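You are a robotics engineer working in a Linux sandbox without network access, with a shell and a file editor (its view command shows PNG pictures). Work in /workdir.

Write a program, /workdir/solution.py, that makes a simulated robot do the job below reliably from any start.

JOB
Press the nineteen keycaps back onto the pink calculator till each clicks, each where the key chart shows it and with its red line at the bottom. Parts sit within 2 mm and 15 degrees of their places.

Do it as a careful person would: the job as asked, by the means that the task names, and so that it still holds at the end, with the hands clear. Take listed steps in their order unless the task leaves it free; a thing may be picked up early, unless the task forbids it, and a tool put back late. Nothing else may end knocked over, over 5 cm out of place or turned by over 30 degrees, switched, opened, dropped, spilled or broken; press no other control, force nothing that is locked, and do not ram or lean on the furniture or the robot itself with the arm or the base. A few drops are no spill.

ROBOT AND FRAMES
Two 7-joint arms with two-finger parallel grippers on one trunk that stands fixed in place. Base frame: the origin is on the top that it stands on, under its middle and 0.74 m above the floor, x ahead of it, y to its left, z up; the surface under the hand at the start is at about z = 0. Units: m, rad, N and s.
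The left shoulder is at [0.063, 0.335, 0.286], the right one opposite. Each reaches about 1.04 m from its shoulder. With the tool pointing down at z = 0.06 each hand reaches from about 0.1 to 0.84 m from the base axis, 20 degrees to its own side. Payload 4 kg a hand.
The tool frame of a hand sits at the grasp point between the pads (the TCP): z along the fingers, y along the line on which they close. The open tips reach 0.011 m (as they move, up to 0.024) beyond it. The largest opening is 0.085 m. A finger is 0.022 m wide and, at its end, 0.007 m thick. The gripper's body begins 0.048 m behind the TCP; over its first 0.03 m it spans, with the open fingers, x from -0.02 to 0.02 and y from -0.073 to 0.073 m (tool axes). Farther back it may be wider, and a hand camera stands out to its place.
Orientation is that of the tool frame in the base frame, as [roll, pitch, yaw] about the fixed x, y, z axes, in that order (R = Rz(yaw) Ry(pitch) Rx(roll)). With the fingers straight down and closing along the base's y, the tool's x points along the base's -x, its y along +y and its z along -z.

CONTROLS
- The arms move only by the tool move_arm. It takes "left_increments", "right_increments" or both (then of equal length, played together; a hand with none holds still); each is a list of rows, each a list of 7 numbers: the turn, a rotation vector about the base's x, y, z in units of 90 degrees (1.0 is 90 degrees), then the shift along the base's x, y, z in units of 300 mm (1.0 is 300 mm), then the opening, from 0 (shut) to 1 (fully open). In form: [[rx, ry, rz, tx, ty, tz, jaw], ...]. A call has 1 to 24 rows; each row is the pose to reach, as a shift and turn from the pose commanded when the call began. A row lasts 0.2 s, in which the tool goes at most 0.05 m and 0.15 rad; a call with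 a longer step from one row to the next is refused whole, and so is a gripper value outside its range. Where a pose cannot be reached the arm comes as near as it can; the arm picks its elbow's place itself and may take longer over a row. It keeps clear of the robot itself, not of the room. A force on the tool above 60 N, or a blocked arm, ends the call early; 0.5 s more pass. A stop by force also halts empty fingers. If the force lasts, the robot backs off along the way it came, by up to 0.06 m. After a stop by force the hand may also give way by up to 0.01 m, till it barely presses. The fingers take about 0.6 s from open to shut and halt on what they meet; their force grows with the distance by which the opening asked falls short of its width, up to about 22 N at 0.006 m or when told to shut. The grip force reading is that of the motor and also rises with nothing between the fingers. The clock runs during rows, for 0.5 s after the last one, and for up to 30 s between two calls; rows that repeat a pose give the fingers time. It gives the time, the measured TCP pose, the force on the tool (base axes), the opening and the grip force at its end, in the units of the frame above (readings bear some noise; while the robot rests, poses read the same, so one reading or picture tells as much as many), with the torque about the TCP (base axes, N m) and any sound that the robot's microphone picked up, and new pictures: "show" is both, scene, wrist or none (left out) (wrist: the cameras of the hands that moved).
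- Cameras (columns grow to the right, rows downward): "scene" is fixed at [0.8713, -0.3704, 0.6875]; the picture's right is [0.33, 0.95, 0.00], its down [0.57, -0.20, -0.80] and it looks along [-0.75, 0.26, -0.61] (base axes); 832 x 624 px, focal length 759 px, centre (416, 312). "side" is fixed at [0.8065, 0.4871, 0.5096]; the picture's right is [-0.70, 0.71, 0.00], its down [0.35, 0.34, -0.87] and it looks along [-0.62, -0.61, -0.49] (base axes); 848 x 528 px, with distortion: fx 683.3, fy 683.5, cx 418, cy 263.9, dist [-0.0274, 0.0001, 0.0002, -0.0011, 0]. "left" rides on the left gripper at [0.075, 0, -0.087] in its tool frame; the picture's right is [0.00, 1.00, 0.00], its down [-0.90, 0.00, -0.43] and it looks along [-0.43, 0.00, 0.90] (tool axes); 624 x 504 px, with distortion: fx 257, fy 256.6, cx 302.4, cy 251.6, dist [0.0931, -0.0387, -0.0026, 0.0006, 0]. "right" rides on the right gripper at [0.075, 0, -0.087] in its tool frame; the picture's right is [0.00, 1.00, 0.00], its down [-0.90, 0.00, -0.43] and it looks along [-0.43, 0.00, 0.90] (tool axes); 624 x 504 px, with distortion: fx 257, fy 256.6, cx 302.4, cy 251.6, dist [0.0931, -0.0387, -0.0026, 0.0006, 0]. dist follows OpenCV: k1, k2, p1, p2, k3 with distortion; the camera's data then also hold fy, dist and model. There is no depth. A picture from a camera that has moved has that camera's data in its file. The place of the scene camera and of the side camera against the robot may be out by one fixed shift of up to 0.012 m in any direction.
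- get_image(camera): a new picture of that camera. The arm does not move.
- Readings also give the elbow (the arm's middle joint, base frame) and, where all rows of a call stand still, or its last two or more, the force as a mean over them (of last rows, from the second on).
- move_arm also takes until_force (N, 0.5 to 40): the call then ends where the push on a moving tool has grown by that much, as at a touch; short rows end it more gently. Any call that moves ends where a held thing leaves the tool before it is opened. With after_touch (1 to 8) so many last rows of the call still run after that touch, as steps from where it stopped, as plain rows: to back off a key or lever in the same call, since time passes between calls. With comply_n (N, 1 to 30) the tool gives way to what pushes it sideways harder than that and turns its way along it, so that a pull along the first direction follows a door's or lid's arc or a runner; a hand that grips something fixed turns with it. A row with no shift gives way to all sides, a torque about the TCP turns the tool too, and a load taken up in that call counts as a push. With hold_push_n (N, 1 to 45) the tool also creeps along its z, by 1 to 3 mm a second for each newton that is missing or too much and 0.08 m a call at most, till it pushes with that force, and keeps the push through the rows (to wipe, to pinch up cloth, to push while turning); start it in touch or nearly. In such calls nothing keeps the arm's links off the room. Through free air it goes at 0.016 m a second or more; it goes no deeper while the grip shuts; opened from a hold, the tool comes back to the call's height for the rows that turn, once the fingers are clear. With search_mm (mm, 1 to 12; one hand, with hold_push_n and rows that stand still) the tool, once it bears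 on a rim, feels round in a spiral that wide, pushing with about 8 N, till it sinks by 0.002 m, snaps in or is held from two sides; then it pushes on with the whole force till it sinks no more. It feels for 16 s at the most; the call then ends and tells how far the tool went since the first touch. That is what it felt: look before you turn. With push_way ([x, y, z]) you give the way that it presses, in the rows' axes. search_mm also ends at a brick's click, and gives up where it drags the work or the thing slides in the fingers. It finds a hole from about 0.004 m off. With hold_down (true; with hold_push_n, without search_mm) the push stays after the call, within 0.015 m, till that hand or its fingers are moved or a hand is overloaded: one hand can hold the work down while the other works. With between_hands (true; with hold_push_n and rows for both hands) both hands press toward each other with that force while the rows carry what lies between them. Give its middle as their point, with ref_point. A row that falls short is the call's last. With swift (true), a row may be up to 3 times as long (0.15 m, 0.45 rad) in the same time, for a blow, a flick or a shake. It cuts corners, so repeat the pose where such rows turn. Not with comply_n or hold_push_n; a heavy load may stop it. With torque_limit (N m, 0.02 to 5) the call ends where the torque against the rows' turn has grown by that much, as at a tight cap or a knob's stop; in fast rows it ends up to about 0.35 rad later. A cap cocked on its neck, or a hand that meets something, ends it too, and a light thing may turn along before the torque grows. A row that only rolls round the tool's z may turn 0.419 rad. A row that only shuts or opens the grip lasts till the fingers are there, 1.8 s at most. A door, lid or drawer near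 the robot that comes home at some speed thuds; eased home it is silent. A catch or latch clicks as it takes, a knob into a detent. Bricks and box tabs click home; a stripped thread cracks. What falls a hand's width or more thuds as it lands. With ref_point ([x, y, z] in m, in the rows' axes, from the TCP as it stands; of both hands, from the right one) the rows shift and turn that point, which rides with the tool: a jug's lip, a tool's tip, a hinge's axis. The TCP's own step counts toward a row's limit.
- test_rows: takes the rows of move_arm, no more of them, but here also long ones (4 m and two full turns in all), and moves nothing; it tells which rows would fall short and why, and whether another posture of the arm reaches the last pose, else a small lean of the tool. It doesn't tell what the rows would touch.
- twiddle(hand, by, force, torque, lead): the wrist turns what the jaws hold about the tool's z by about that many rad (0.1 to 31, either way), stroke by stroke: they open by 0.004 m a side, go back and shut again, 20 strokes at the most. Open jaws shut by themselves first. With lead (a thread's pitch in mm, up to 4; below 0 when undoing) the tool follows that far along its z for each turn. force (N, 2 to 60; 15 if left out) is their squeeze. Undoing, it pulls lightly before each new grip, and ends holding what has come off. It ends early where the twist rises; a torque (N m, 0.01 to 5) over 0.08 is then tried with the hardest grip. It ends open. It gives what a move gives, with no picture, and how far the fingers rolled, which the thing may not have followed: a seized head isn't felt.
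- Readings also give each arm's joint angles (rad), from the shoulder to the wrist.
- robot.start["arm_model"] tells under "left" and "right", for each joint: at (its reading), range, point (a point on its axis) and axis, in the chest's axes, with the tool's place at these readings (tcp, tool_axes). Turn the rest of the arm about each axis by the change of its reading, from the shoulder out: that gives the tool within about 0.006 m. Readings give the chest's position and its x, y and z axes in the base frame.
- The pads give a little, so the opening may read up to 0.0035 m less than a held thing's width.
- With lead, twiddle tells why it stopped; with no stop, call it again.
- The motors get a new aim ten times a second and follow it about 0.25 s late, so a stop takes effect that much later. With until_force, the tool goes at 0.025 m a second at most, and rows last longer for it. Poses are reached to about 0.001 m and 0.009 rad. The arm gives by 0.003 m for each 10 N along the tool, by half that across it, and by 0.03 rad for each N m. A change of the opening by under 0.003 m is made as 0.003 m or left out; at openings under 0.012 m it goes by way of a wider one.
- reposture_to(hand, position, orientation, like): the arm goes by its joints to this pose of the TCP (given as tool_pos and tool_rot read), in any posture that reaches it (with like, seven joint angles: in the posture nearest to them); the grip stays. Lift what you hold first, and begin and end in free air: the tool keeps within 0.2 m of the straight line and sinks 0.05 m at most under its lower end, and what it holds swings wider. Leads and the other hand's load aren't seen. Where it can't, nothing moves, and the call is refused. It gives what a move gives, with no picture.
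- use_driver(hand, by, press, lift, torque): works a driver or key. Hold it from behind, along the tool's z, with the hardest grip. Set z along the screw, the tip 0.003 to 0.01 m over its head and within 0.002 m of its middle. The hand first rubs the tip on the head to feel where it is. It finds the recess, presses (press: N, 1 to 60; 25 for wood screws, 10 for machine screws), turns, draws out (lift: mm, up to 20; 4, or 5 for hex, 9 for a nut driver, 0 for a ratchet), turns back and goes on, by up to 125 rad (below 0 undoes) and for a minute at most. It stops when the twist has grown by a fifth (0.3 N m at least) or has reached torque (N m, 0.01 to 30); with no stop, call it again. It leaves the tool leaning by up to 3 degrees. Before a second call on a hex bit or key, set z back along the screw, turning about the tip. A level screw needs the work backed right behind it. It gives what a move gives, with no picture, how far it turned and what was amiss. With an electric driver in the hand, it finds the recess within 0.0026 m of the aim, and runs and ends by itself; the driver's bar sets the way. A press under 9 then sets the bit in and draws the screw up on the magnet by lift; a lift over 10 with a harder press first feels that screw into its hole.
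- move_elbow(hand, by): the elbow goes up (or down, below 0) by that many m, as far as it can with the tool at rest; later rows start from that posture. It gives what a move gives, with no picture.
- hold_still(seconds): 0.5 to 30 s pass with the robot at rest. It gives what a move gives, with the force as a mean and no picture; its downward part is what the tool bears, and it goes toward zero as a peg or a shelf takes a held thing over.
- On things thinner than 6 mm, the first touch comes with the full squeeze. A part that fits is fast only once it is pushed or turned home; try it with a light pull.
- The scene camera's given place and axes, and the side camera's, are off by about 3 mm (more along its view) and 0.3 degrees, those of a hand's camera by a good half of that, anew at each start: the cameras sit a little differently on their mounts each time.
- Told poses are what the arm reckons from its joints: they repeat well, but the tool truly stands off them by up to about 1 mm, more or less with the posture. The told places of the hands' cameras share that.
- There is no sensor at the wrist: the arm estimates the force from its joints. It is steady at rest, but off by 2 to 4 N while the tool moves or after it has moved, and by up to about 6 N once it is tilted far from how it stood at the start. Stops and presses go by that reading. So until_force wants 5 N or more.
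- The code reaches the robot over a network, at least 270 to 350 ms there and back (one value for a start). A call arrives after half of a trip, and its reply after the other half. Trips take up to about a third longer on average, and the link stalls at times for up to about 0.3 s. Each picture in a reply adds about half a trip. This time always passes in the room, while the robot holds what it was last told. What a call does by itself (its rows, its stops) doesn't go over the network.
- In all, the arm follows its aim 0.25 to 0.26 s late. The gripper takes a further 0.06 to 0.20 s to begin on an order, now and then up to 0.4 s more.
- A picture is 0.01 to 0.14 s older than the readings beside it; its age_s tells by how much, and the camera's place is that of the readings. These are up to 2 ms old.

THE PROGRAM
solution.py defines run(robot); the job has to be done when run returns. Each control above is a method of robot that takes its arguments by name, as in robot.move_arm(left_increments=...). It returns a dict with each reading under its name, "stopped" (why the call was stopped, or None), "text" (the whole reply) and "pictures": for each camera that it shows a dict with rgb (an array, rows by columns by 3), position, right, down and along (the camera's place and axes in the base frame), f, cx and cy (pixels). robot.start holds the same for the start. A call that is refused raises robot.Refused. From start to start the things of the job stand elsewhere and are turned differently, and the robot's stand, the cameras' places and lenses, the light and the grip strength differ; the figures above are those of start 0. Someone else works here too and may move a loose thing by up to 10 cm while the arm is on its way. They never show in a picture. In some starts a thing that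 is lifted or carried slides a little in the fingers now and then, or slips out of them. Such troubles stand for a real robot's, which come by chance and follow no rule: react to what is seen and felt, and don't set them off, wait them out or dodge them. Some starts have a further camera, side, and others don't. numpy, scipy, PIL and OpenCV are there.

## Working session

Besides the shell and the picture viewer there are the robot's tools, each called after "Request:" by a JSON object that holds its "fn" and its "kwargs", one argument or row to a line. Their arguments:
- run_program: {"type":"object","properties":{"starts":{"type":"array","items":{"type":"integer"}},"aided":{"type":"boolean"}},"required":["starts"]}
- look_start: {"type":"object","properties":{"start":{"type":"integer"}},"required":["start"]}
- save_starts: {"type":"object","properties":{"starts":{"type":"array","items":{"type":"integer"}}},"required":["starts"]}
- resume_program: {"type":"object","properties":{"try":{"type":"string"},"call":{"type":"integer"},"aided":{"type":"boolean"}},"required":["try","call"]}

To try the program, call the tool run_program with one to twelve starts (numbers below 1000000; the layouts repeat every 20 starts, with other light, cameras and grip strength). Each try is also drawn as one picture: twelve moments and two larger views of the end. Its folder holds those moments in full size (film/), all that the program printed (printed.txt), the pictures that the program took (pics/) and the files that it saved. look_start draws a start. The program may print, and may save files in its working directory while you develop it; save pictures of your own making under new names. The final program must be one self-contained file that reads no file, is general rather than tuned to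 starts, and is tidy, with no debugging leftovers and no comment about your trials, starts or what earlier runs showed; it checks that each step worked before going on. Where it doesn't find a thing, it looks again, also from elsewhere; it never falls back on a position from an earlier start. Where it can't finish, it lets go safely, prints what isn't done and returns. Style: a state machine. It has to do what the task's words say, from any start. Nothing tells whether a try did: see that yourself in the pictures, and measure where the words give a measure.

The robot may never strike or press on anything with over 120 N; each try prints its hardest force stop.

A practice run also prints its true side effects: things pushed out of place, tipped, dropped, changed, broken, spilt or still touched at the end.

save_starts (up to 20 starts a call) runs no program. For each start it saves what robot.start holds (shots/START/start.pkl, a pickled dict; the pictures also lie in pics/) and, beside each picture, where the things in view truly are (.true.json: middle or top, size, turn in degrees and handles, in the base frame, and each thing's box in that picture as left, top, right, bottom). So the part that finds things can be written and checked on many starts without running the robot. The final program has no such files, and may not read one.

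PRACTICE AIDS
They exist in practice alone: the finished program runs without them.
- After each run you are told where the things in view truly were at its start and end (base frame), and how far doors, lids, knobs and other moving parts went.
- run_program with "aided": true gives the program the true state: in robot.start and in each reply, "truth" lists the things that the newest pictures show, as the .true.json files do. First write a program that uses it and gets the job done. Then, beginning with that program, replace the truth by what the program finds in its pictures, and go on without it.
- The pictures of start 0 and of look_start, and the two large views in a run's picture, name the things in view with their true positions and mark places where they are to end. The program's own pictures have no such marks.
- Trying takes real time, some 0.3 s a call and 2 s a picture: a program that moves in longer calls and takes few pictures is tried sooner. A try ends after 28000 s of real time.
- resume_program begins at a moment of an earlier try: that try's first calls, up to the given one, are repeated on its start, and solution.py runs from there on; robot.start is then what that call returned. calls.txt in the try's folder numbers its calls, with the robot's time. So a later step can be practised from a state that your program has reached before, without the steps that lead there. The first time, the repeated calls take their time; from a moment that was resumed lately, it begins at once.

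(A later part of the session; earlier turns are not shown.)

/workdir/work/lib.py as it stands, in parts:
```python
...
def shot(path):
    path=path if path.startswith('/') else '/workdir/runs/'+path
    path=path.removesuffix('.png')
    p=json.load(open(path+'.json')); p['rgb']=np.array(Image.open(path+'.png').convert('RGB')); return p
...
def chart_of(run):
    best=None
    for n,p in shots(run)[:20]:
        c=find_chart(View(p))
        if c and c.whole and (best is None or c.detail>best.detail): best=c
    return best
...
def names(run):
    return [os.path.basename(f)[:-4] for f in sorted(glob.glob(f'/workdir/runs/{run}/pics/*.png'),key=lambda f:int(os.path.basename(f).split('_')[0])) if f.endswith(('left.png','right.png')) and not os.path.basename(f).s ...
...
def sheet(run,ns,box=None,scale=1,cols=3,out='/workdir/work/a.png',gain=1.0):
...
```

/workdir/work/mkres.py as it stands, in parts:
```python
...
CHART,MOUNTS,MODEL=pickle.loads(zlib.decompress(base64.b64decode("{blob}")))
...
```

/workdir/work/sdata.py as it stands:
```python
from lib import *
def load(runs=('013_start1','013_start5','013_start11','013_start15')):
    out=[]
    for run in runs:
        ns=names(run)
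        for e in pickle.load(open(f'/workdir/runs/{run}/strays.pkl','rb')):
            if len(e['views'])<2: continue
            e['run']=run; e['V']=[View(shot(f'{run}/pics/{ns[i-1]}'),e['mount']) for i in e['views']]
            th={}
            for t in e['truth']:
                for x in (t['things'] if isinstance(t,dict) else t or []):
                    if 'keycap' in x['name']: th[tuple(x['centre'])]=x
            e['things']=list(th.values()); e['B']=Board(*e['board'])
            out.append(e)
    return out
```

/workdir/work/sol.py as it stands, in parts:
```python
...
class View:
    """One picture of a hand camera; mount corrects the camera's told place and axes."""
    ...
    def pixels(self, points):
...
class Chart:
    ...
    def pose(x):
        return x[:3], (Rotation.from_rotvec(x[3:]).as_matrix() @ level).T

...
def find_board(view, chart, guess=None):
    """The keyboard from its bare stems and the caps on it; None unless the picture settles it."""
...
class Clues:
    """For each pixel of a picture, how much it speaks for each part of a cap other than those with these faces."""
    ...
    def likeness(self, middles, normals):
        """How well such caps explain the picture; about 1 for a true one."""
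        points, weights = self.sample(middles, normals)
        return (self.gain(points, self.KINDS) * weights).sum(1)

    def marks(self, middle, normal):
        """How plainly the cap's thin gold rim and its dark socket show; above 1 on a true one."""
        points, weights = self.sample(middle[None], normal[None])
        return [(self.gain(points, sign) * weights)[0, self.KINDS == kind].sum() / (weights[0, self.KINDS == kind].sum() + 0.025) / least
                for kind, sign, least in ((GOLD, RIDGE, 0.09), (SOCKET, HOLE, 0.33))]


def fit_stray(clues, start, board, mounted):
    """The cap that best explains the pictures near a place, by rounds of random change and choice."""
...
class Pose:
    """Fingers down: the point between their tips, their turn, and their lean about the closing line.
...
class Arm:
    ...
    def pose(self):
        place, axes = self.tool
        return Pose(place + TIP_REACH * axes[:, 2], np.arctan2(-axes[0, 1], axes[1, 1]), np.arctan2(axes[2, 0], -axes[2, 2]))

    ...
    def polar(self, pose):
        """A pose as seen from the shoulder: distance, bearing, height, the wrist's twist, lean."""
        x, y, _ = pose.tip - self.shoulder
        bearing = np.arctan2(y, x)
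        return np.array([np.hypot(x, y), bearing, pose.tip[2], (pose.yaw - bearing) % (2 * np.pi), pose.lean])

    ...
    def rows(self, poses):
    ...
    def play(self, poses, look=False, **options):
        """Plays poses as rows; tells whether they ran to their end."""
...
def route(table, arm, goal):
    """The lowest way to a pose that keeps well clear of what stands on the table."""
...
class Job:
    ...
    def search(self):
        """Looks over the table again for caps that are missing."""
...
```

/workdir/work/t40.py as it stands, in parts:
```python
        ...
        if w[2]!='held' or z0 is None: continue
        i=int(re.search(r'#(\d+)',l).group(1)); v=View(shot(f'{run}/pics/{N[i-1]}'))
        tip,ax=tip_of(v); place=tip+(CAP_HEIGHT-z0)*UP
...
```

View /workdir/runs/024_start42/film.png

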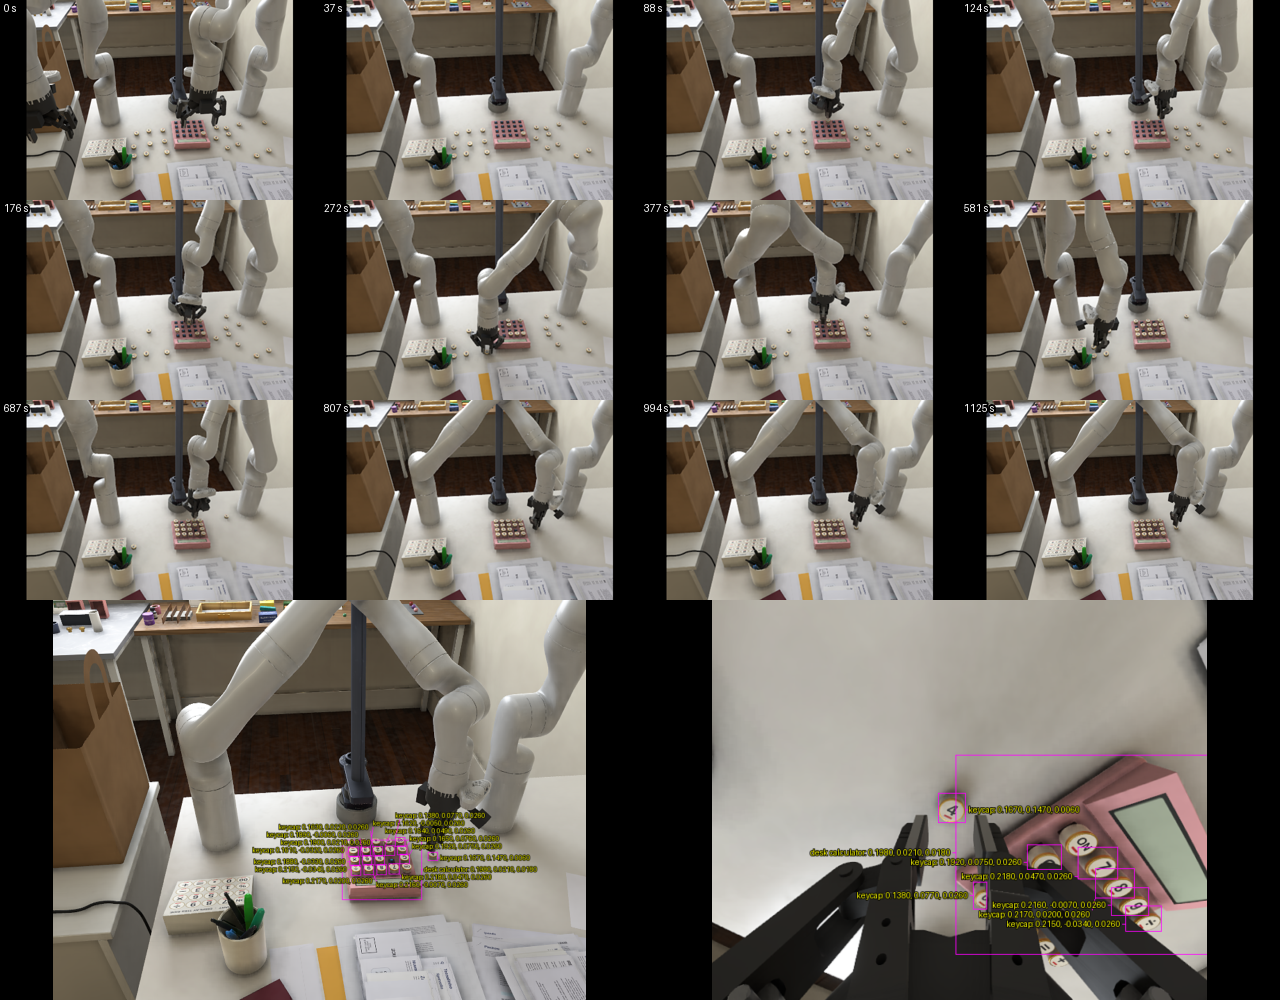

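```bash
cd /workdir; cat work/mkres.py; sed -n 1,60p work/exp6.py; awk '$1>=757.9 && $1<=793' runs/024_start42/debug.txt | tail -22 | cut -c1-160
```

```text
"""python3 mkres.py RUN exp.py : dev build that starts from a resumed moment with the chart and mounts of RUN"""
import sys,base64,re,zlib
sys.path.insert(0,'/workdir/work')
from lib import *
run,exp=sys.argv[1:3]
cache=f'/tmp/chart_{run}.pkl'
if not os.path.exists(cache):
    c=chart_of(run); d=dict(c.__dict__); d['banks']={}; d['faces']=[f.astype(np.uint8) for f in d['faces']]
    pickle.dump(d,open(cache,'wb'))
d=pickle.load(open(cache,'rb'))
mounts={}
for l in open(f'/workdir/runs/{run}/debug.txt'):
    m=re.search(r' ([lr]) mount \d \[(.*?)\]',l)
    if m: mounts['left' if m[1]=='l' else 'right']=np.array(m[2].split(),float)/1e3
model=pickle.load(open(f'/workdir/shots/{int(run.split("start")[1])%20}/start.pkl','rb'))['arm_model']
blob=base64.b64encode(zlib.compress(pickle.dumps((d,mounts,model)))).decode()
open('/workdir/solution.py','w').write(load_src()+open('/workdir/work/debug.py').read()+f'''
import pickle,base64,zlib
CHART,MOUNTS,MODEL=pickle.loads(zlib.decompress(base64.b64decode("{blob}")))
class Resumed(Job):
    def __init__(self,robot):
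        robot.start.setdefault("arm_model",MODEL)
        Job.__init__(self,robot)
        c=self.table.chart=Chart.__new__(Chart); c.__dict__.update(CHART); c.faces=[f.astype(np.float32) for f in c.faces]
        for a in self.arms:
            if a.name in MOUNTS: a.mount=MOUNTS[a.name]; self.calibrated.add(a)
        self.arm=min(self.arms,key=lambda a:a.pose.tip[2])
        self.parked={{a for a in self.arms if a is not self.arm}}
    def get_ready(self):
        self.arm.move(self.arm.pose,look=True)
        self.note(self.arm.view)
        return self.begin
'''+open(exp).read()+'''
def _run(robot):
    Exp(robot).run()
''')
class Exp(Resumed):
    KEY=8; LIMIT=800
    def begin(self):
        T=self.table; self.t0=self.arm.reply['time']; self.n=0
        T.mounted=set(range(KEYS))-{self.KEY}; self.tries['press',self.KEY]=5
        self.suspects=[T.board.keys(0.)[self.KEY]]
        self.rng=np.random.default_rng(2)
        return self.examine
    def true(self):
        T=self.table; out=[]
        for t in self.arm.reply.get('truth') or []:
            if t['name']=='keycap':
                c=np.array(t['centre']); d=np.linalg.norm(T.board.keys(0.)[:,:2]-c[:2],axis=1)
                if d.argmin()==self.KEY or d.min()>0.003 or c[2]>0.028:
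                    out.append((((c-T.board.keys(0.)[self.KEY])@spin(T.board.yaw)*1e3).round().astype(int).tolist(),t['tilt']))
        return out
    def choose(self):
        T=self.table; A=self.arm
        T.mounted=set(range(KEYS))-{self.KEY}
        if A.reply['time']>self.t0+self.LIMIT: return None
        nxt=Job.choose(self)
        if nxt==self.search: print('SEARCH',self.true())
        if nxt in (self.rescue,self.drag):
            g=self.grip; s=g.cap; o=(g.pose.tip-s.middle)@g.pose.axes
            self.line=f"{A.reply['time']:.0f} {self.true()} tilt {np.degrees(np.arccos(s.normal[2])):.0f} | ln {g.pose.lean} yaw {np.degrees(wrap(g.pose.yaw-T.board.yaw)):.0f} off {(o*1e3).round()[[0,2]]} weak {weakness(s.normal@g.pose.axes,o[:1],o[2:])[0]:.1f}"
            if nxt==self.drag: print(self.line.split('|')[0],'DRAG')
        return nxt
    def rescue(self):
        A=self.grip.arm
        try: nxt=Job.rescue(self)
        except Dropped:
            print(self.line,'-> SLIPPED'); raise
        print(self.line,'->',f'HELD {A.opening*1e3:.1f}' if A.holding else 'miss')
        return nxt
    def carry(self): return self.set_down()
    def set_down(self):
        A=self.arm; T=self.table; g=self.grip; rng=self.rng
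        lean=LEANS[np.argmax([(Pose(UP,0,l).axes@g.pose.axes.T@g.cap.normal)[2] for l in LEANS])]
        if rng.random()<0.4: lean=rng.choice(LEANS[:5])
        place=T.board.keys(rng.uniform(0.041,0.052))[self.KEY]+rng.uniform(0.003,0.014)*heading(rng.uniform(0,7))
        yaw=next(y for y in g.pose.yaw+rng.uniform(-0.8,0.8,30).round(1).tolist()[:1]*np.linspace(1,0,30) if A.reaches(Pose(place,y,0.)))
        if not A.reaches(Pose(place,yaw,lean)): lean=0.
        turn=Pose(UP,yaw,lean).axes@g.pose.axes.T
        tip=place+turn@(g.pose.tip-g.cap.middle)
        pose=Pose(at_height(tip,max(tip[2],0.0335+0.011*abs(np.sin(lean)))),yaw,lean)
        self.travel(A,pose.at(0.065)); A.move(pose)
        A.holding=False; A.move(pose,jaw=PICK_JAW); A.move(pose.at(0.07))
        self.suspects=[place]; self.tries['rescue']=self.tries['drag']=self.tries['choose']=self.tries[8]=0
        print('.')
        return self.examine
    def finish(self): pass
 757.9 r barred right [0.121 0.212 0.048] 1.38 -0.5 | #139 [104.  217.6  48.4] tw0.60 q7 -2.59 ln0.00 op24.8 key 6 R 1 19   
 757.9 r choose | #139 [104.  217.6  48.4] tw0.60 q7 -2.59 ln0.00 op24.8 key 6 R 1 19   
 757.9 r approach | #139 [104.  217.6  48.4] tw0.60 q7 -2.59 ln0.00 op24.8 key 6 R 1 19   
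 757.9 r barred right [0.095 0.202 0.048] 2.64 0.5 | #139 [104.  217.6  48.4] tw0.60 q7 -2.59 ln0.00 op24.8 key 6 R 1 19   
 757.9 r choose | #139 [104.  217.6  48.4] tw0.60 q7 -2.59 ln0.00 op24.8 key 6 R 1 19   
 757.9 r approach | #139 [104.  217.6  48.4] tw0.60 q7 -2.59 ln0.00 op24.8 key 6 R 1 19   
 757.9 r barred right [0.1   0.21  0.048] 5.79 -0.25 | #139 [104.  217.6  48.4] tw0.60 q7 -2.59 ln0.00 op24.8 key 6 R 1 19   
 757.9 r choose | #139 [104.  217.6  48.4] tw0.60 q7 -2.59 ln0.00 op24.8 key 6 R 1 19   
 757.9 r approach | #139 [104.  217.6  48.4] tw0.60 q7 -2.59 ln0.00 op24.8 key 6 R 1 19   
 757.9 r barred right [0.103 0.199 0.048] 3.18 0.5 | #139 [104.  217.6  48.4] tw0.60 q7 -2.59 ln0.00 op24.8 key 6 R 1 19   
 757.9 r choose | #139 [104.  217.6  48.4] tw0.60 q7 -2.59 ln0.00 op24.8 key 6 R 1 19   
 757.9 r approach | #139 [104.  217.6  48.4] tw0.60 q7 -2.59 ln0.00 op24.8 key 6 R 1 19   
 757.9 r barred right [0.112 0.201 0.048] 3.72 0.5 | #139 [104.  217.6  48.4] tw0.60 q7 -2.59 ln0.00 op24.8 key 6 R 1 19   
 757.9 r choose | #139 [104.  217.6  48.4] tw0.60 q7 -2.59 ln0.00 op24.8 key 6 R 1 19   
 757.9 r approach | #139 [104.  217.6  48.4] tw0.60 q7 -2.59 ln0.00 op24.8 key 6 R 1 19   
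 772.2 r pick | #141 [100.8 204.3  47.9] tw2.91 q7 -2.77 ln0.70 op29.7 key 6 R 1 19   
 776.2 r down [0.9 1.1 0.1] | #141 [107.1 225.2   9.1] tw2.92 q7 -2.68 ln0.70 op29.7 key 6 R 1 19   
 777.7 r shut 19.5 | #141 [108.  225.8   9. ] tw2.92 q7 -2.68 ln0.70 op19.5 key 6 R 1 19   
 778.7 r set_down | #141 [102.6 206.   48.2] tw2.91 q7 -2.66 ln0.70 op19.5 key 6 R 0 19   
 788.5 r choose | #143 [165.1 134.8  47.9] tw3.05 q7 -2.59 ln0.70 op24.8 key 6 R 1 19   
 788.5 r approach | #143 [165.1 134.8  47.9] tw3.05 q7 -2.59 ln0.70 op24.8 key 6 S 1 19   
 792.7 r pick | #144 [169.7 148.3  48. ] tw3.10 q7 -2.56 ln0.00 op30.0 key 6 S 1 19   
```

```bash
cd /workdir/work; cat > exp7.py <<'E'
class Exp(Resumed):
    def show(self,tag=''):
        a=self.arm; r=a.reply
        print(tag,(a.pose.tip*1e3).round(),f"tw{a.polar(a.pose)[3]:.2f} ln{a.pose.lean:.2f}",np.round(r['right_joint angles'],2),np.round(r['right_elbow'],2),'SHORT' if 'out of reach' in r['text'] else '')
    def get_ready(self):
        a=self.arm; T=self.table; self.show('start')
        print('left',np.round(a.reply['left_joint angles'],2),a.reply['left_elbow'],a.reply['left_tool_pos'])
        tip=np.array([0.1008,0.2043,0.048]); b=np.arctan2(*(tip-a.shoulder)[[1,0]])
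        poses=route(T,a,Pose(tip,b+2.91,0.7))
        print(len(poses),max(p.tip[2] for p in poses),a.robot.test_rows(**a.rows(poses[::-2][::-1]))['text'])
        for i in range(0,len(poses),3):
            a.play(poses[i:i+3]); self.show()
        return None
    def finish(self): pass
E
python3 mkres.py 024_start42 exp7.py
```

```text
(no output)
```

Request:
{"fn": "resume_program", "kwargs": {
  "try": "024_start42",
  "call": 453
}}

```text
start 42: the program ran to its end; ended at 763 s after 5 calls; force stops 0; side effects: none; picture: runs/025_start42/film.png
truly, at the start (base frame, m): desk calculator middle [0.196, 0.021, 0.018], turned -92.0 degrees; keycap middle [0.163, -0.092, 0.006], turned -106.0 degrees; keycap middle [0.231, 0.128, 0.006], turned -121.0 degrees; keycap middle [0.176, 0.19, 0.006], turned -83.0 degrees; keycap middle [0.287, -0.088, 0.006], turned -89.0 degrees; keycap middle [0.157, 0.255, 0.006], turned -131.0 degrees; keycap middle [0.168, 0.147, 0.006], turned -90.0 degrees; keycap middle [0.157, 0.375, 0.006], turned -65.0 degrees; keycap middle [0.162, -0.154, 0.006], turned 89.0 degrees; keycap middle [0.287, 0.16, 0.006], turned -72.0 degrees; keycap middle [0.272, 0.209, 0.006], turned 3.0 degrees; keycap middle [0.213, 0.189, 0.006], turned -87.0 degrees; keycap middle [0.173, -0.208, 0.006], turned -58.0 degrees; keycap middle [0.314, 0.321, 0.006], turned -93.0 degrees; keycap middle [0.295, -0.219, 0.006], turned -113.0 degrees; keycap middle [0.228, -0.091, 0.006], turned -107.0 degrees
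truly, at the end (base frame, m): desk calculator middle [0.198, 0.021, 0.018], turned -92.0 degrees; keycap middle [0.218, 0.047, 0.026], turned -92.0 degrees; keycap middle [0.217, 0.02, 0.026], turned -90.0 degrees; keycap middle [0.216, -0.007, 0.026], turned -92.0 degrees; keycap middle [0.215, -0.034, 0.026], turned -94.0 degrees; keycap middle [0.192, 0.075, 0.026], turned -91.0 degrees; keycap middle [0.103, 0.217, 0.006], turned -74.0 degrees; keycap middle [0.19, 0.021, 0.026], turned -92.0 degrees; keycap middle [0.189, -0.006, 0.026], turned -91.0 degrees; keycap middle [0.188, -0.033, 0.026], turned -92.0 degrees; keycap middle [0.165, 0.076, 0.026], turned -92.0 degrees; keycap middle [0.164, 0.049, 0.026], turned -93.0 degrees; keycap middle [0.163, 0.022, 0.026], turned -93.0 degrees; keycap middle [0.162, -0.005, 0.026], turned -93.0 degrees; keycap middle [0.161, -0.032, 0.026], turned -91.0 degrees; keycap middle [0.138, 0.077, 0.026], turned -90.0 degrees
start [104. 218.  48.] tw0.60 ln0.00 [ 1.45  0.81 -0.07  1.43  0.06  0.91 -2.59] [ 0.1  -0.03  0.58] 
left [-0.07  0.31  0.76  1.41 -0.21  1.5   0.36] [0.191, 0.346, 0.686] [0.4112, 0.57, 0.3541]
28 0.25 right hand would fall short: row 3, 4, 5, 6, 7, 8, 9, 10, 11, 12, 13, 14, 15 (row 3: the arm would meet the other arm; short by 0.073 m and 0.0 rad; another posture of the arm reaches the last pose)
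 [104. 217. 137.] tw0.60 ln0.00 [ 1.44  0.7  -0.09  1.34  0.07  1.11 -2.58] [ 0.1  -0.06  0.61] SHORT
 [104. 217. 136.] tw0.60 ln0.00 [ 1.44  0.7  -0.09  1.34  0.07  1.11 -2.58] [ 0.1  -0.06  0.61] SHORT
 [104. 217. 136.] tw0.60 ln0.00 [ 1.44  0.7  -0.09  1.34  0.07  1.11 -2.58] [ 0.1  -0.06  0.61] SHORT
The robot refused a move: row 4 steps farther than a row can; nothing moved
```

```bash
cd /workdir/work; cat > exp7.py <<'E'
class Exp(Resumed):
    def show(self,tag=''):
        a=self.arm; r=a.reply
        print(tag,(a.pose.tip*1e3).round(),f"tw{a.polar(a.pose)[3]:.2f} ln{a.pose.lean:.2f}",np.round(r['right_joint angles'],2),np.round(r['right_elbow'],2),'SHORT' if 'out of reach' in r['text'] else '')
    def get_ready(self):
        a=self.arm; T=self.table; self.show('start')
        tip=np.array([0.1008,0.2043,0.048]); b=np.arctan2(*(tip-a.shoulder)[[1,0]])
        poses=route(T,a,Pose(tip,b+2.91,0.7))
        print(len(poses),max(p.tip[2] for p in poses),a.robot.test_rows(**a.rows(poses[::-2][::-1]))['text'])
        for i in range(0,len(poses),3):
            a.play(poses[i:i+3]); self.show()
        print(MODEL['right']['range'])
        return None
    def finish(self): pass
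E
python3 mkres.py 024_start42 exp7.py
```

```text
(no output)
```

Request:
{"fn": "resume_program", "kwargs": {
  "try": "024_start42",
  "call": 463
}}

```text
start 42: the program ran to its end; ended at 775 s after 5 calls; force stops 0; side effects: none; picture: runs/026_start42/film.png
truly, at the start (base frame, m): desk calculator middle [0.196, 0.021, 0.018], turned -92.0 degrees; keycap middle [0.163, -0.092, 0.006], turned -106.0 degrees; keycap middle [0.231, 0.128, 0.006], turned -121.0 degrees; keycap middle [0.176, 0.19, 0.006], turned -83.0 degrees; keycap middle [0.287, -0.088, 0.006], turned -89.0 degrees; keycap middle [0.157, 0.255, 0.006], turned -131.0 degrees; keycap middle [0.168, 0.147, 0.006], turned -90.0 degrees; keycap middle [0.157, 0.375, 0.006], turned -65.0 degrees; keycap middle [0.162, -0.154, 0.006], turned 89.0 degrees; keycap middle [0.287, 0.16, 0.006], turned -72.0 degrees; keycap middle [0.272, 0.209, 0.006], turned 3.0 degrees; keycap middle [0.213, 0.189, 0.006], turned -87.0 degrees; keycap middle [0.173, -0.208, 0.006], turned -58.0 degrees; keycap middle [0.314, 0.321, 0.006], turned -93.0 degrees; keycap middle [0.295, -0.219, 0.006], turned -113.0 degrees; keycap middle [0.228, -0.091, 0.006], turned -107.0 degrees
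truly, at the end (base frame, m): desk calculator middle [0.198, 0.021, 0.018], turned -92.0 degrees; keycap middle [0.218, 0.047, 0.026], turned -92.0 degrees; keycap middle [0.217, 0.02, 0.026], turned -90.0 degrees; keycap middle [0.216, -0.007, 0.026], turned -92.0 degrees; keycap middle [0.215, -0.034, 0.026], turned -94.0 degrees; keycap middle [0.192, 0.075, 0.026], turned -91.0 degrees; keycap middle [0.103, 0.217, 0.006], turned -74.0 degrees; keycap middle [0.19, 0.021, 0.026], turned -92.0 degrees; keycap middle [0.189, -0.006, 0.026], turned -91.0 degrees; keycap middle [0.188, -0.033, 0.026], turned -92.0 degrees; keycap middle [0.165, 0.076, 0.026], turned -92.0 degrees; keycap middle [0.164, 0.049, 0.026], turned -93.0 degrees; keycap middle [0.163, 0.022, 0.026], turned -93.0 degrees; keycap middle [0.162, -0.005, 0.026], turned -93.0 degrees; keycap middle [0.161, -0.032, 0.026], turned -91.0 degrees; keycap middle [0.138, 0.077, 0.026], turned -90.0 degrees
start [113. 217.  48.] tw1.63 ln-0.25 [ 1.05  0.91 -0.52  1.38  0.18  0.96 -1.53] [ 0.23 -0.05  0.54] 
12 0.048 every row is in reach
 [110. 214.  49.] tw1.95 ln-0.01 [ 1.23  0.86 -0.44  1.43  0.39  0.95 -1.48] [ 0.17 -0.03  0.56] 
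 [107. 211.  48.] tw2.27 ln0.23 [ 1.37  0.77 -0.37  1.64  0.68  0.76 -1.51] [ 0.12 -0.05  0.59] 
 [105. 207.  49.] tw2.59 ln0.47 [ 1.62  0.66 -0.07  1.94  1.13  0.39 -1.76] [ 0.05 -0.07  0.62] 
 [100. 204.  48.] tw2.91 ln0.70 [ 1.48  0.7  -0.21  2.25  2.48  0.59 -2.78] [ 0.09 -0.06  0.61] 
[[-3.05433, 3.05433], [-2.19911, 2.19911], [-3.05433, 3.05433], [0.03491, 2.53073], [-3.05433, 3.05433], [-2.04204, 2.04204], [-3.05433, 3.05433]]
```

```bash
cd /workdir; python3 - <<'E'
import re,glob,numpy as np
for p in sorted(glob.glob('/workdir/runs/01[67]*/debug.txt')+glob.glob('/workdir/runs/02[34]*/debug.txt')):
    d=[]
    for l in open(p):
        m=re.match(r'\s*(\S+) ([lr]) .*tw(\S+) q7 (\S+) ln(\S+)',l)
        if m and float(m[1])>10:
            tw,q7,ln=map(float,m.groups()[2:]); e=(np.pi-tw)*(1 if m[2]=='l' else -1)
            d.append((abs(q7-e),ln))
    d=np.array(d); v=d[abs(d[:,1])<0.05,0]; w=d[abs(d[:,1])>=0.05,0]
    print(p.split('/')[-2],np.percentile(v,[50,95,100]).round(2),len(w) and w.max().round(2),sum('barred' in l for l in open(p)))
E
python3 work/odd.py 024_start41 60 | cut -c1-150
```

```text
016_start22 [0.3  1.03 1.12] 0.8 1
016_start23 [0.41 0.98 1.02] 1.31 1
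016_start25 [0.59 1.39 1.54] 1.74 0
016_start27 [0.6  1.27 1.47] 1.69 0
016_start29 [0.45 1.23 1.41] 1.57 0
016_start30 [0.4  1.06 1.25] 1.57 3
016_start32 [0.45 1.11 1.15] 1.1 0
016_start33 [0.36 0.99 1.27] 1.31 0
017_start23 [0.46 1.03 1.59] 0.82 0
017_start34 [0.51 1.06 1.57] 1.03 0
017_start35 [0.36 1.05 1.1 ] 0.69 0
017_start36 [0.42 1.06 1.12] 0 0
017_start37 [0.43 1.03 1.11] 0.64 1
017_start38 [0.55 1.12 1.2 ] 0 0
017_start39 [0.83 1.07 1.36] 1.45 0
017_start40 [0.44 1.29 1.43] 0 0
023_start23 [0.29 0.53 0.94] 1.67 1
024_start23 [0.41 1.07 1.43] 0.95 1
024_start34 [0.45 1.08 1.31] 1.05 0
024_start41 [0.41 1.08 1.52] 2.29 15
024_start42 [2.49 2.49 2.52] 2.54 91
024_start43 [0.52 1.09 1.42] 0.58 2
024_start44 [0.54 1.04 1.28] 1.57 2
024_start45 [0.02 0.02 0.02] 0 0
024_start46 [0.72 1.3  1.41] 0.73 0
== 024_start41 72
 3.8 r reposture right [-0.68 0.27 -0.09 1.4 0.03 1.48 -2.15] [ 0.2 -0.1 0.2] | #0 [ 406.3 -572.6 330.2] tw1.00 op85.2 0 0
 3.8 r reposture left [-0.61 0.26 0. 1.4 -0. 1.48 2.16] [-0.4 0.6 0.6] | #0 [ 406.3 -572.6 330.2] tw1.00 op85.2 0 0
 273.4 l held 14 0.98 [-0.3 0.4] 13.3 | #57 [193.5 -23.9 48.3] tw4.75 op19.5 key 14 D 10 9
 273.4 l line_up>carry | #57 [193.5 -23.9 48.3] tw4.75 op19.5 key 14 D 10 9
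 410.5 r approach>choose | #83 [219.5 87.4 48. ] tw1.74 op0.0 key 11 D 6 14
 410.5 r approach>choose | #83 [219.5 87.4 48. ] tw1.74 op0.0 key 7 D 6 14
 410.5 r approach>choose | #83 [219.5 87.4 48. ] tw1.74 op0.0 key 7 D 6 14
 435.1 r approach>choose | #88 [191.8 60.4 48.4] tw0.89 op0.0 key 7 S 5 15
 435.1 r approach>choose | #88 [191.8 60.4 48.4] tw0.89 op0.0 key 7 S 5 15
 435.1 r approach>choose | #88 [191.8 60.4 48.4] tw0.89 op0.0 key 7 S 5 15
 435.1 r approach>choose | #88 [191.8 60.4 48.4] tw0.89 op0.0 key 7 S 5 15
 446.3 r pick>set_down | #89 [202.1 337.8 48. ] tw0.73 ln-0.25 op19.5 key 7 R 4 15
 494.2 r carry>dropped | #99 [201.8 48.7 48.3] tw2.51 op0.0 key 6 S 3 16 stopped in row 4 (right hand): the held thing left the tool; the commanded po
 495.4 r dropped>examine | #99 [202.5 48.7 74.9] tw2.51 op0.0 key 6 S 3 16
 509.0 r strays 3 [([204.0, 70.0, 25.0], [0.74, 0.66, -0.06], 0.85)] | #102 [214.6 27. 75.3] tw4.07 op30.0 key 6 S 3 16
 509.0 r examine>choose | #102 [214.6 27. 75.3] tw4.07 op30.0 key 6 S 3 16
 509.0 r choose>rescue | #102 [214.6 27. 75.3] tw4.07 op30.0 key None R 3 16
 519.5 r shut 11.1 | #103 [204.3 70.2 32.3] tw4.27 op11.1 key None R 3 16
 520.7 r rescue>set_down | #103 [204.8 70.3 65.9] tw4.27 op11.1 key None R 3 16
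 530.4 r choose>examine | #105 [227.2 149.4 48. ] tw4.00 op16.5 key None R 3 16
 544.4 r strays 3 [([190.0, 14.0, 37.0], [0.17, 0.01, 0.98], 0.99), ([228.0, 149.0, 10.0], [0.86, 0.5, 0.02], 0.79)] | #108 [205.9 136. 75.2] tw2.39 o
 544.4 r examine>choose | #108 [205.9 136. 75.2] tw2.39 op30.3 key None R 3 16
 544.4 r choose>rescue | #108 [205.9 136. 75.2] tw2.39 op30.3 key None R 3 16
 557.3 r rescue>set_down | #109 [240.6 155.9 66.3] tw2.45 ln-0.25 op19.5 key None R 3 16
 607.8 r carry>dropped | #119 [200.6 35.3 48.3] tw1.66 op0.0 key 16 S 2 17 stopped in row 13 (right hand): the held thing left the tool; the commanded
 609.0 r dropped>examine | #119 [200.4 35.5 75.1] tw1.66 op0.0 key 16 S 2 17
 620.0 r strays 3 [([233.0, 16.0, 25.0], [0.69, -0.73, 0.01], 0.75)] | #122 [224.7 28.7 74.9] tw4.88 op30.0 key 16 S 2 17
 620.0 r examine>choose | #122 [224.7 28.7 74.9] tw4.88 op30.0 key 16 S 2 17
 620.0 r choose>rescue | #122 [224.7 28.7 74.9] tw4.88 op30.0 key None R 2 17
 633.2 r shut 11.1 | #123 [232.9 15.5 32.7] tw2.82 op11.1 key None R 2 17
 634.4 r rescue>set_down | #123 [233.4 15.2 66.2] tw2.82 op11.1 key None R 2 17
 644.4 r choose>examine | #125 [284.7 -89.9 47.7] tw2.84 op15.9 key None R 2 17
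 659.0 r strays 3 [] | #128 [ 297.5 -111.3 74.9] tw4.48 op30.0 key None R 2 17
 659.0 r examine>choose | #128 [ 297.5 -111.3 74.9] tw4.48 op30.0 key None R 2 17
 719.8 l choose>search | #138 [218.9 6.6 48. ] tw2.73 op0.0 0 19
 736.6 l choose>examine | #142 [252.1 27.7 119.8] tw3.63 op30.0 0 19
 751.5 l strays 3 [] | #145 [302.1 -66.1 74.7] tw2.08 op30.0 0 19
 751.5 l examine>choose | #145 [302.1 -66.1 74.7] tw2.08 op30.0 0 19
 751.5 l choose>search | #145 [302.1 -66.1 74.7] tw2.08 op30.0 0 19
 757.7 l choose>examine | #146 [285.6 253.5 119.8] tw2.18 op30.0 0 19
 772.7 l strays 3 [] | #149 [175.1 97.6 74.8] tw4.01 op30.0 0 19
 772.7 l examine>choose | #149 [175.1 97.6 74.8] tw4.01 op30.0 0 19
 772.7 l choose>search | #149 [175.1 97.6 74.8] tw4.01 op30.0 0 19
 787.3 l choose>examine | #152 [ 105.1 -150.6 119.4] tw4.62 op30.0 0 19
 801.6 l strays 3 [] | #155 [241.3 31.9 75. ] tw1.30 op30.0 0 19
 801.6 l examine>choose | #155 [241.3 31.9 75. ] tw1.30 op30.0 0 19
 801.6 l choose>examine | #155 [241.3 31.9 75. ] tw1.30 op30.0 0 19
 816.1 l strays 3 [] | #158 [218.1 -35.6 74.4] tw4.57 op30.0 0 19
 816.1 l examine>choose | #158 [218.1 -35.6 74.4] tw4.57 op30.0 0 19
 816.1 l choose>examine | #158 [218.1 -35.6 74.4] tw4.57 op30.0 0 19
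 830.8 l strays 3 [] | #161 [266.9 5.4 74.5] tw1.28 op30.0 0 19
 830.8 l examine>choose | #161 [266.9 5.4 74.5] tw1.28 op30.0 0 19
 830.8 l choose>search | #161 [266.9 5.4 74.5] tw1.28 op30.0 0 19
 887.5 r reposture right [-0.68 0.27 -0.09 1.4 0.03 1.48 2.05] [ 0.5 -0.4 -0.2] | #168 [ 406.6 -572.9 329.8] tw5.20 op30.0 0 19
 887.5 r reposture left [-0.62 0.27 -0.01 1.39 0. 1.48 2.04] [-0.2 -0.2 -0.3] | #168 [ 406.6 -572.9 329.8] tw5.20 op30.0 0 19
 915.6 r choose>examine | #172 [288.6 -92.6 119.8] tw3.64 op30.0 0 19
 931.6 r strays 3 [] | #175 [225.5 57.1 75.1] tw1.97 op30.0 0 19
 931.6 r examine>choose | #175 [225.5 57.1 75.1] tw1.97 op30.0 0 19
 931.6 r choose>examine | #175 [225.5 57.1 75.1] tw1.97 op30.0 0 19
 945.7 r strays 3 [] | #178 [196.5 90. 74.8] tw5.28 op30.0 0 19
```

```bash
cd /workdir; python3 work/odd.py 024_start41 80 | tail -13 | cut -c1-170; cd work; python3 - <<'E'
from lib import *
sheet('024_start41',[124,125,126,127,128,172],cols=3)
E
```

```text
 945.7 r strays 3 [] | #178 [196.5 90. 74.8] tw5.28 op30.0 0 19
 945.7 r examine>choose | #178 [196.5 90. 74.8] tw5.28 op30.0 0 19
 945.7 r choose>examine | #178 [196.5 90. 74.8] tw5.28 op30.0 0 19
 960.7 r strays 3 [([226.0, 30.0, 36.0], [-0.07, -0.1, 0.99], 1.1), ([288.0, -88.0, 10.0], [0.49, -0.87, 0.02], 0.43)] | #181 [266.2 -82.4 75. ] tw2.00 op30.0 0 19
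 960.7 r examine>choose | #181 [266.2 -82.4 75. ] tw2.00 op30.0 0 19
 960.7 r choose>rescue | #181 [266.2 -82.4 75. ] tw2.00 op30.0 key None R 0 19
 973.9 r rescue>set_down | #182 [ 295.6 -101. 66.3] tw1.31 ln-0.25 op20.1 key None R 0 19
 991.2 r approach>choose | #185 [ 266.8 -171.7 48.2] tw1.43 ln0.90 op24.9 key 16 S 1 19
 991.2 r approach>choose | #185 [ 266.8 -171.7 48.2] tw1.43 ln0.90 op24.9 key 16 S 1 19
 991.2 r approach>choose | #185 [ 266.8 -171.7 48.2] tw1.43 ln0.90 op24.9 key 16 S 1 19
 991.2 r approach>choose | #185 [ 266.8 -171.7 48.2] tw1.43 ln0.90 op24.9 key 16 S 1 19
 991.2 r approach>choose | #185 [ 266.8 -171.7 48.2] tw1.43 ln0.90 op24.9 key 16 S 1 19
1031.8 final n=20 wrong=[] maxoff=0.3 maxturn=2
```

View /workdir/work/a.png

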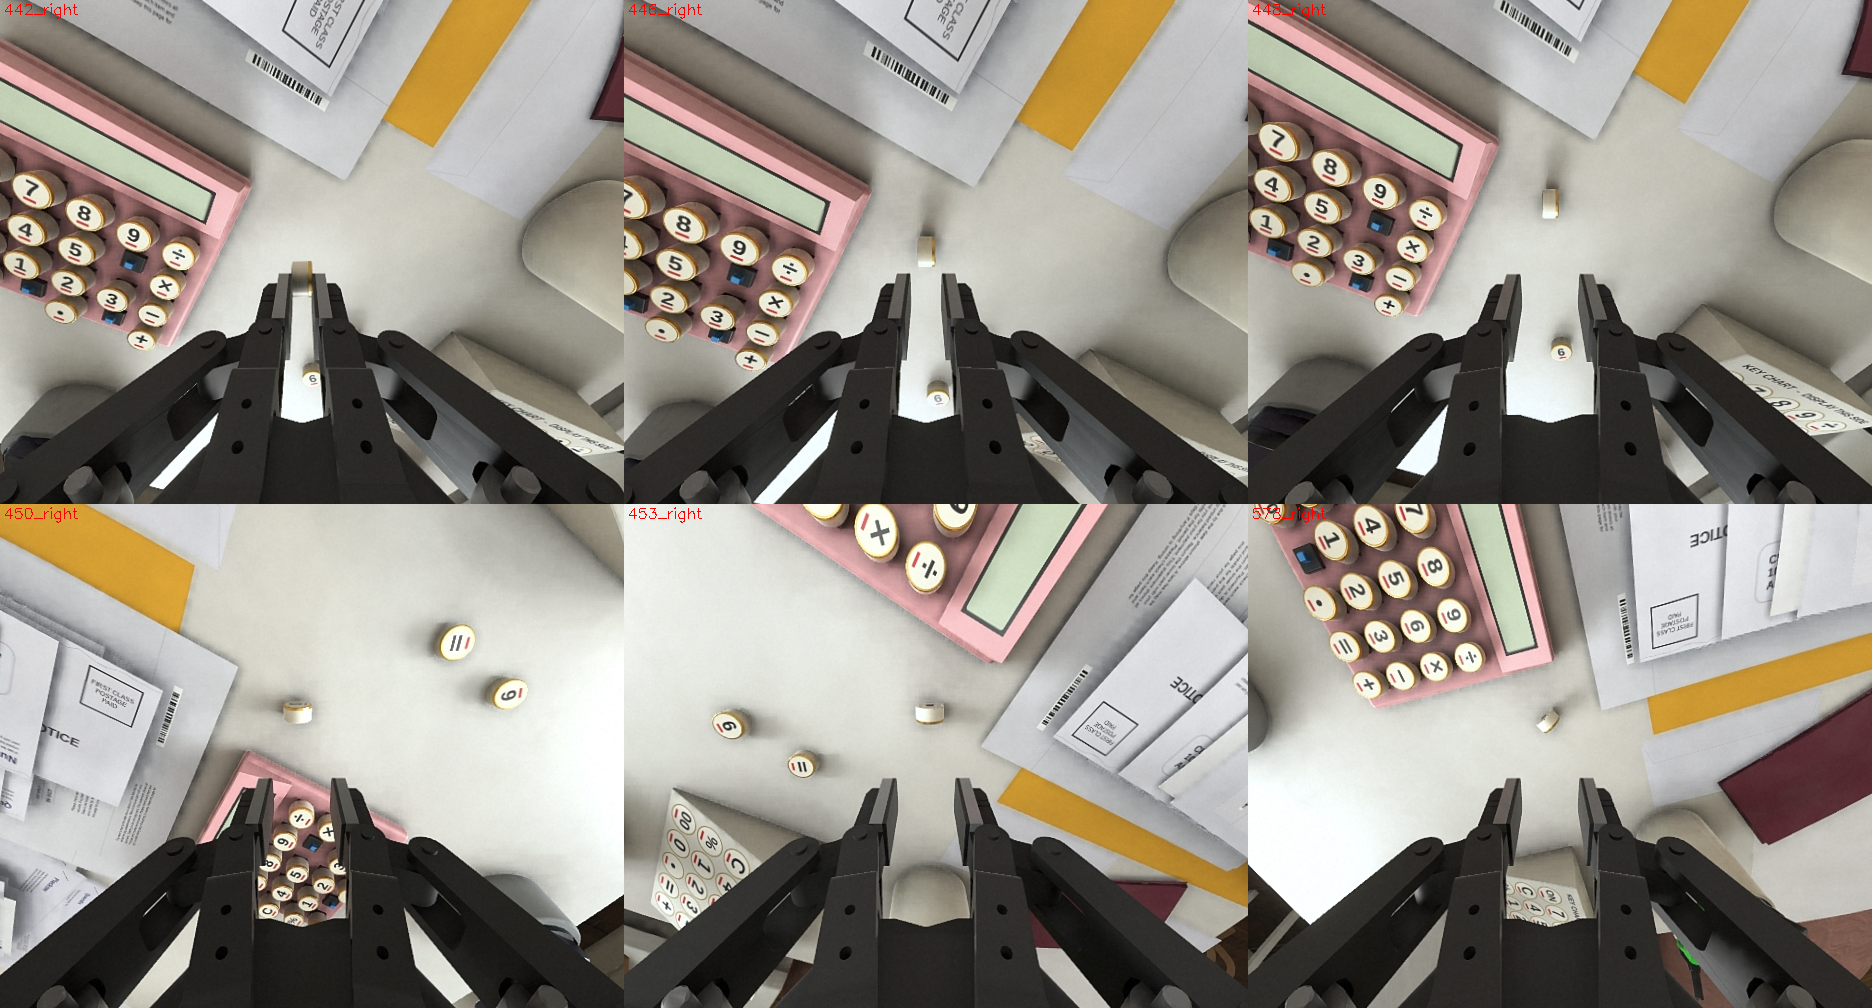

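```bash
cd /workdir/work; grep mount ../runs/024_start41/debug.txt | cut -c1-80; cat t26.py | head -50; ls t3*.py t4*.py
```

```text
  59.0 l mount 3 [ 1.5  0.2 -1.3  2.   3.3  1.4] | #14 [155.6  14.5  80.2] tw4.6
 307.2 r mount 3 [ 0.3  0.4 -3.7 -0.5 -1.9 -0.8] | #63 [244.7  -5.6  80.3] tw4.4
from sdata import *
D=load(); nv=int(sys.argv[1]); sel=[int(a) for a in sys.argv[2:]] or range(len(D))
CH={};T=[];F=[];miss=[];t0=time.time();OUT=[]
for n in sel:
    e=D[n]; V=e['V'][:nv]
    flat=[np.array(x['centre']) for x in e['things'] if x['tilt']==0 and x['centre'][2]<0.028]
    known=flat+[k for k in e['B'].keys(0.0255)[list(e['mounted'])]]+[at_height(p,0.0055) for p in e['loose']]
    un=[x for x in e['things'] if x['tilt']!=0 or x['centre'][2]>0.028]
    known=[k for k in known if all(np.linalg.norm(k-x['centre'])>0.006 for x in un)]
    if e['run'] not in CH: CH[e['run']]=chart_of(e['run'])
    tb=Table.__new__(Table); tb.chart=CH[e['run']]; tb.board=e['B']; tb.loose=[Cap(p,0,None,0) for p in e['loose']]
    tb.mounted=e['mounted']|{k for k in range(20) if any(gap(f,e['B'].keys(0)[k])<0.003 and f[2]>0.02 for f in flat)}
    S=tb.strays_in(V); hit=set()
    for s in S:
        d=[np.linalg.norm(s.middle-x['centre']) for x in un]
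        if d and min(d)<0.012:
            x=un[int(np.argmin(d))]; hit.add(id(x)); T.append((n,round(s.likeness,2),round(float(min(d))*1e3,1),round(np.degrees(np.arccos(s.normal[2]))-x['tilt']),x['tilt']))
        else: F.append((n,round(s.likeness,2),round(float(s.marks),1),*(s.middle*1e3).round().astype(int).tolist()))
        OUT.append((n,s))
    for x in un:
        c=np.array(x['centre'])
        if id(x) not in hit and sum(v.shows(c,15) for v in V)>=min(2,nv) and V[0].shows(c,15) and gap(c,V[0].position)<0.2: miss.append((n,round(c[2]*1e3),x['tilt']))
A=np.array(T); print('true',len(T),'like pct',np.percentile(A[:,1],[0,10,50]),'err',np.percentile(A[:,2],[50,90,100]),'tilt',np.percentile(abs(A[:,3]),[50,90,100]),'t',round((time.time()-t0)/len(sel),1))
print('bad',[t for t in T if t[2]>4.5 or abs(t[3])>15]); print('false',F); print('miss',miss)
pickle.dump(OUT,open('out.pkl','wb'))
t3.py
t30.py
t31.py
t32.py
t33.py
t34.py
t35.py
t36.py
t37.py
t38.py
t39.py
t4.py
t40.py
t41.py
t42.py
t43.py
```

```bash
cd /workdir/work; cat > t52.py <<'E'
from lib import *
import re
run='024_start41'; N=names(run); chart=chart_of(run)
m=[re.search(r' r mount \d \[(.*?)\]',l) for l in open(f'/workdir/runs/{run}/debug.txt')]; mount=np.array([x for x in m if x][0][1].split(),float)/1e3
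V=[View(shot(f'{run}/pics/{N[i-1]}'),mount) for i in (126,127,128)]
s=find_board(V[0],chart); board=s.board; mounted=set(s.caps)
C=[Clues(v,board,[]) for v in V]
st=fit_stray(C,np.array([.286,-.089,.01]),board,mounted); print(st)
for c in C: print(c.likeness(np.array([[.287,-.089,.01]]),np.array([[.49,-.87,0]])),c.marks(np.array([.287,-.089,.01]),np.array([.49,-.87,0])))
ims=[]
for v,c in zip(V,C):
    u,w=v.pixels(np.array([.287,-.089,.01])).astype(int); b=np.s_[w-30:w+30,u-30:u+30]
    row=[v.rgb[b][...,::-1]]+[np.repeat(((c.gains[b][...,k]+2)*64).clip(0,255)[...,None],3,2) for k in (0,1,2)]
    ims.append(np.hstack(row)); print(v.rgb[w-12:w+13:4,u].astype(int).tolist(),v.rgb[w+25,u])
cv2.imwrite('a.png',cv2.resize(np.vstack(ims).astype('u1'),None,fx=4,fy=4,interpolation=0))
E
python3 t52.py
```

```text
Stray(middle=array([ 0.28827508, -0.08795442,  0.01012942]), normal=array([ 0.5076937 , -0.86120169,  0.02405718]), likeness=0.3902193504125173, marks=np.float64(2.4180807527240864))
[0.40631062] [np.float64(2.495669843887328), np.float64(0.0017608561644750216)]
[0.26988199] [np.float64(2.6760806327016886), np.float64(0.0)]
[0.10552674] [np.float64(1.9883590549396992), np.float64(0.7368943444510928)]
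[[155, 145, 123], [166, 156, 133], [174, 167, 144], [199, 194, 172], [228, 228, 209], [245, 254, 252], [246, 254, 247]] [216. 219. 210.]
[[121, 119, 112], [131, 126, 112], [172, 150, 105], [250, 240, 200], [243, 240, 219], [242, 239, 218], [220, 219, 206]] [206. 203. 195.]
[[159, 158, 151], [64, 60, 47], [246, 244, 228], [243, 245, 227], [244, 245, 228], [242, 233, 198], [190, 186, 167]] [206. 207. 195.]
```

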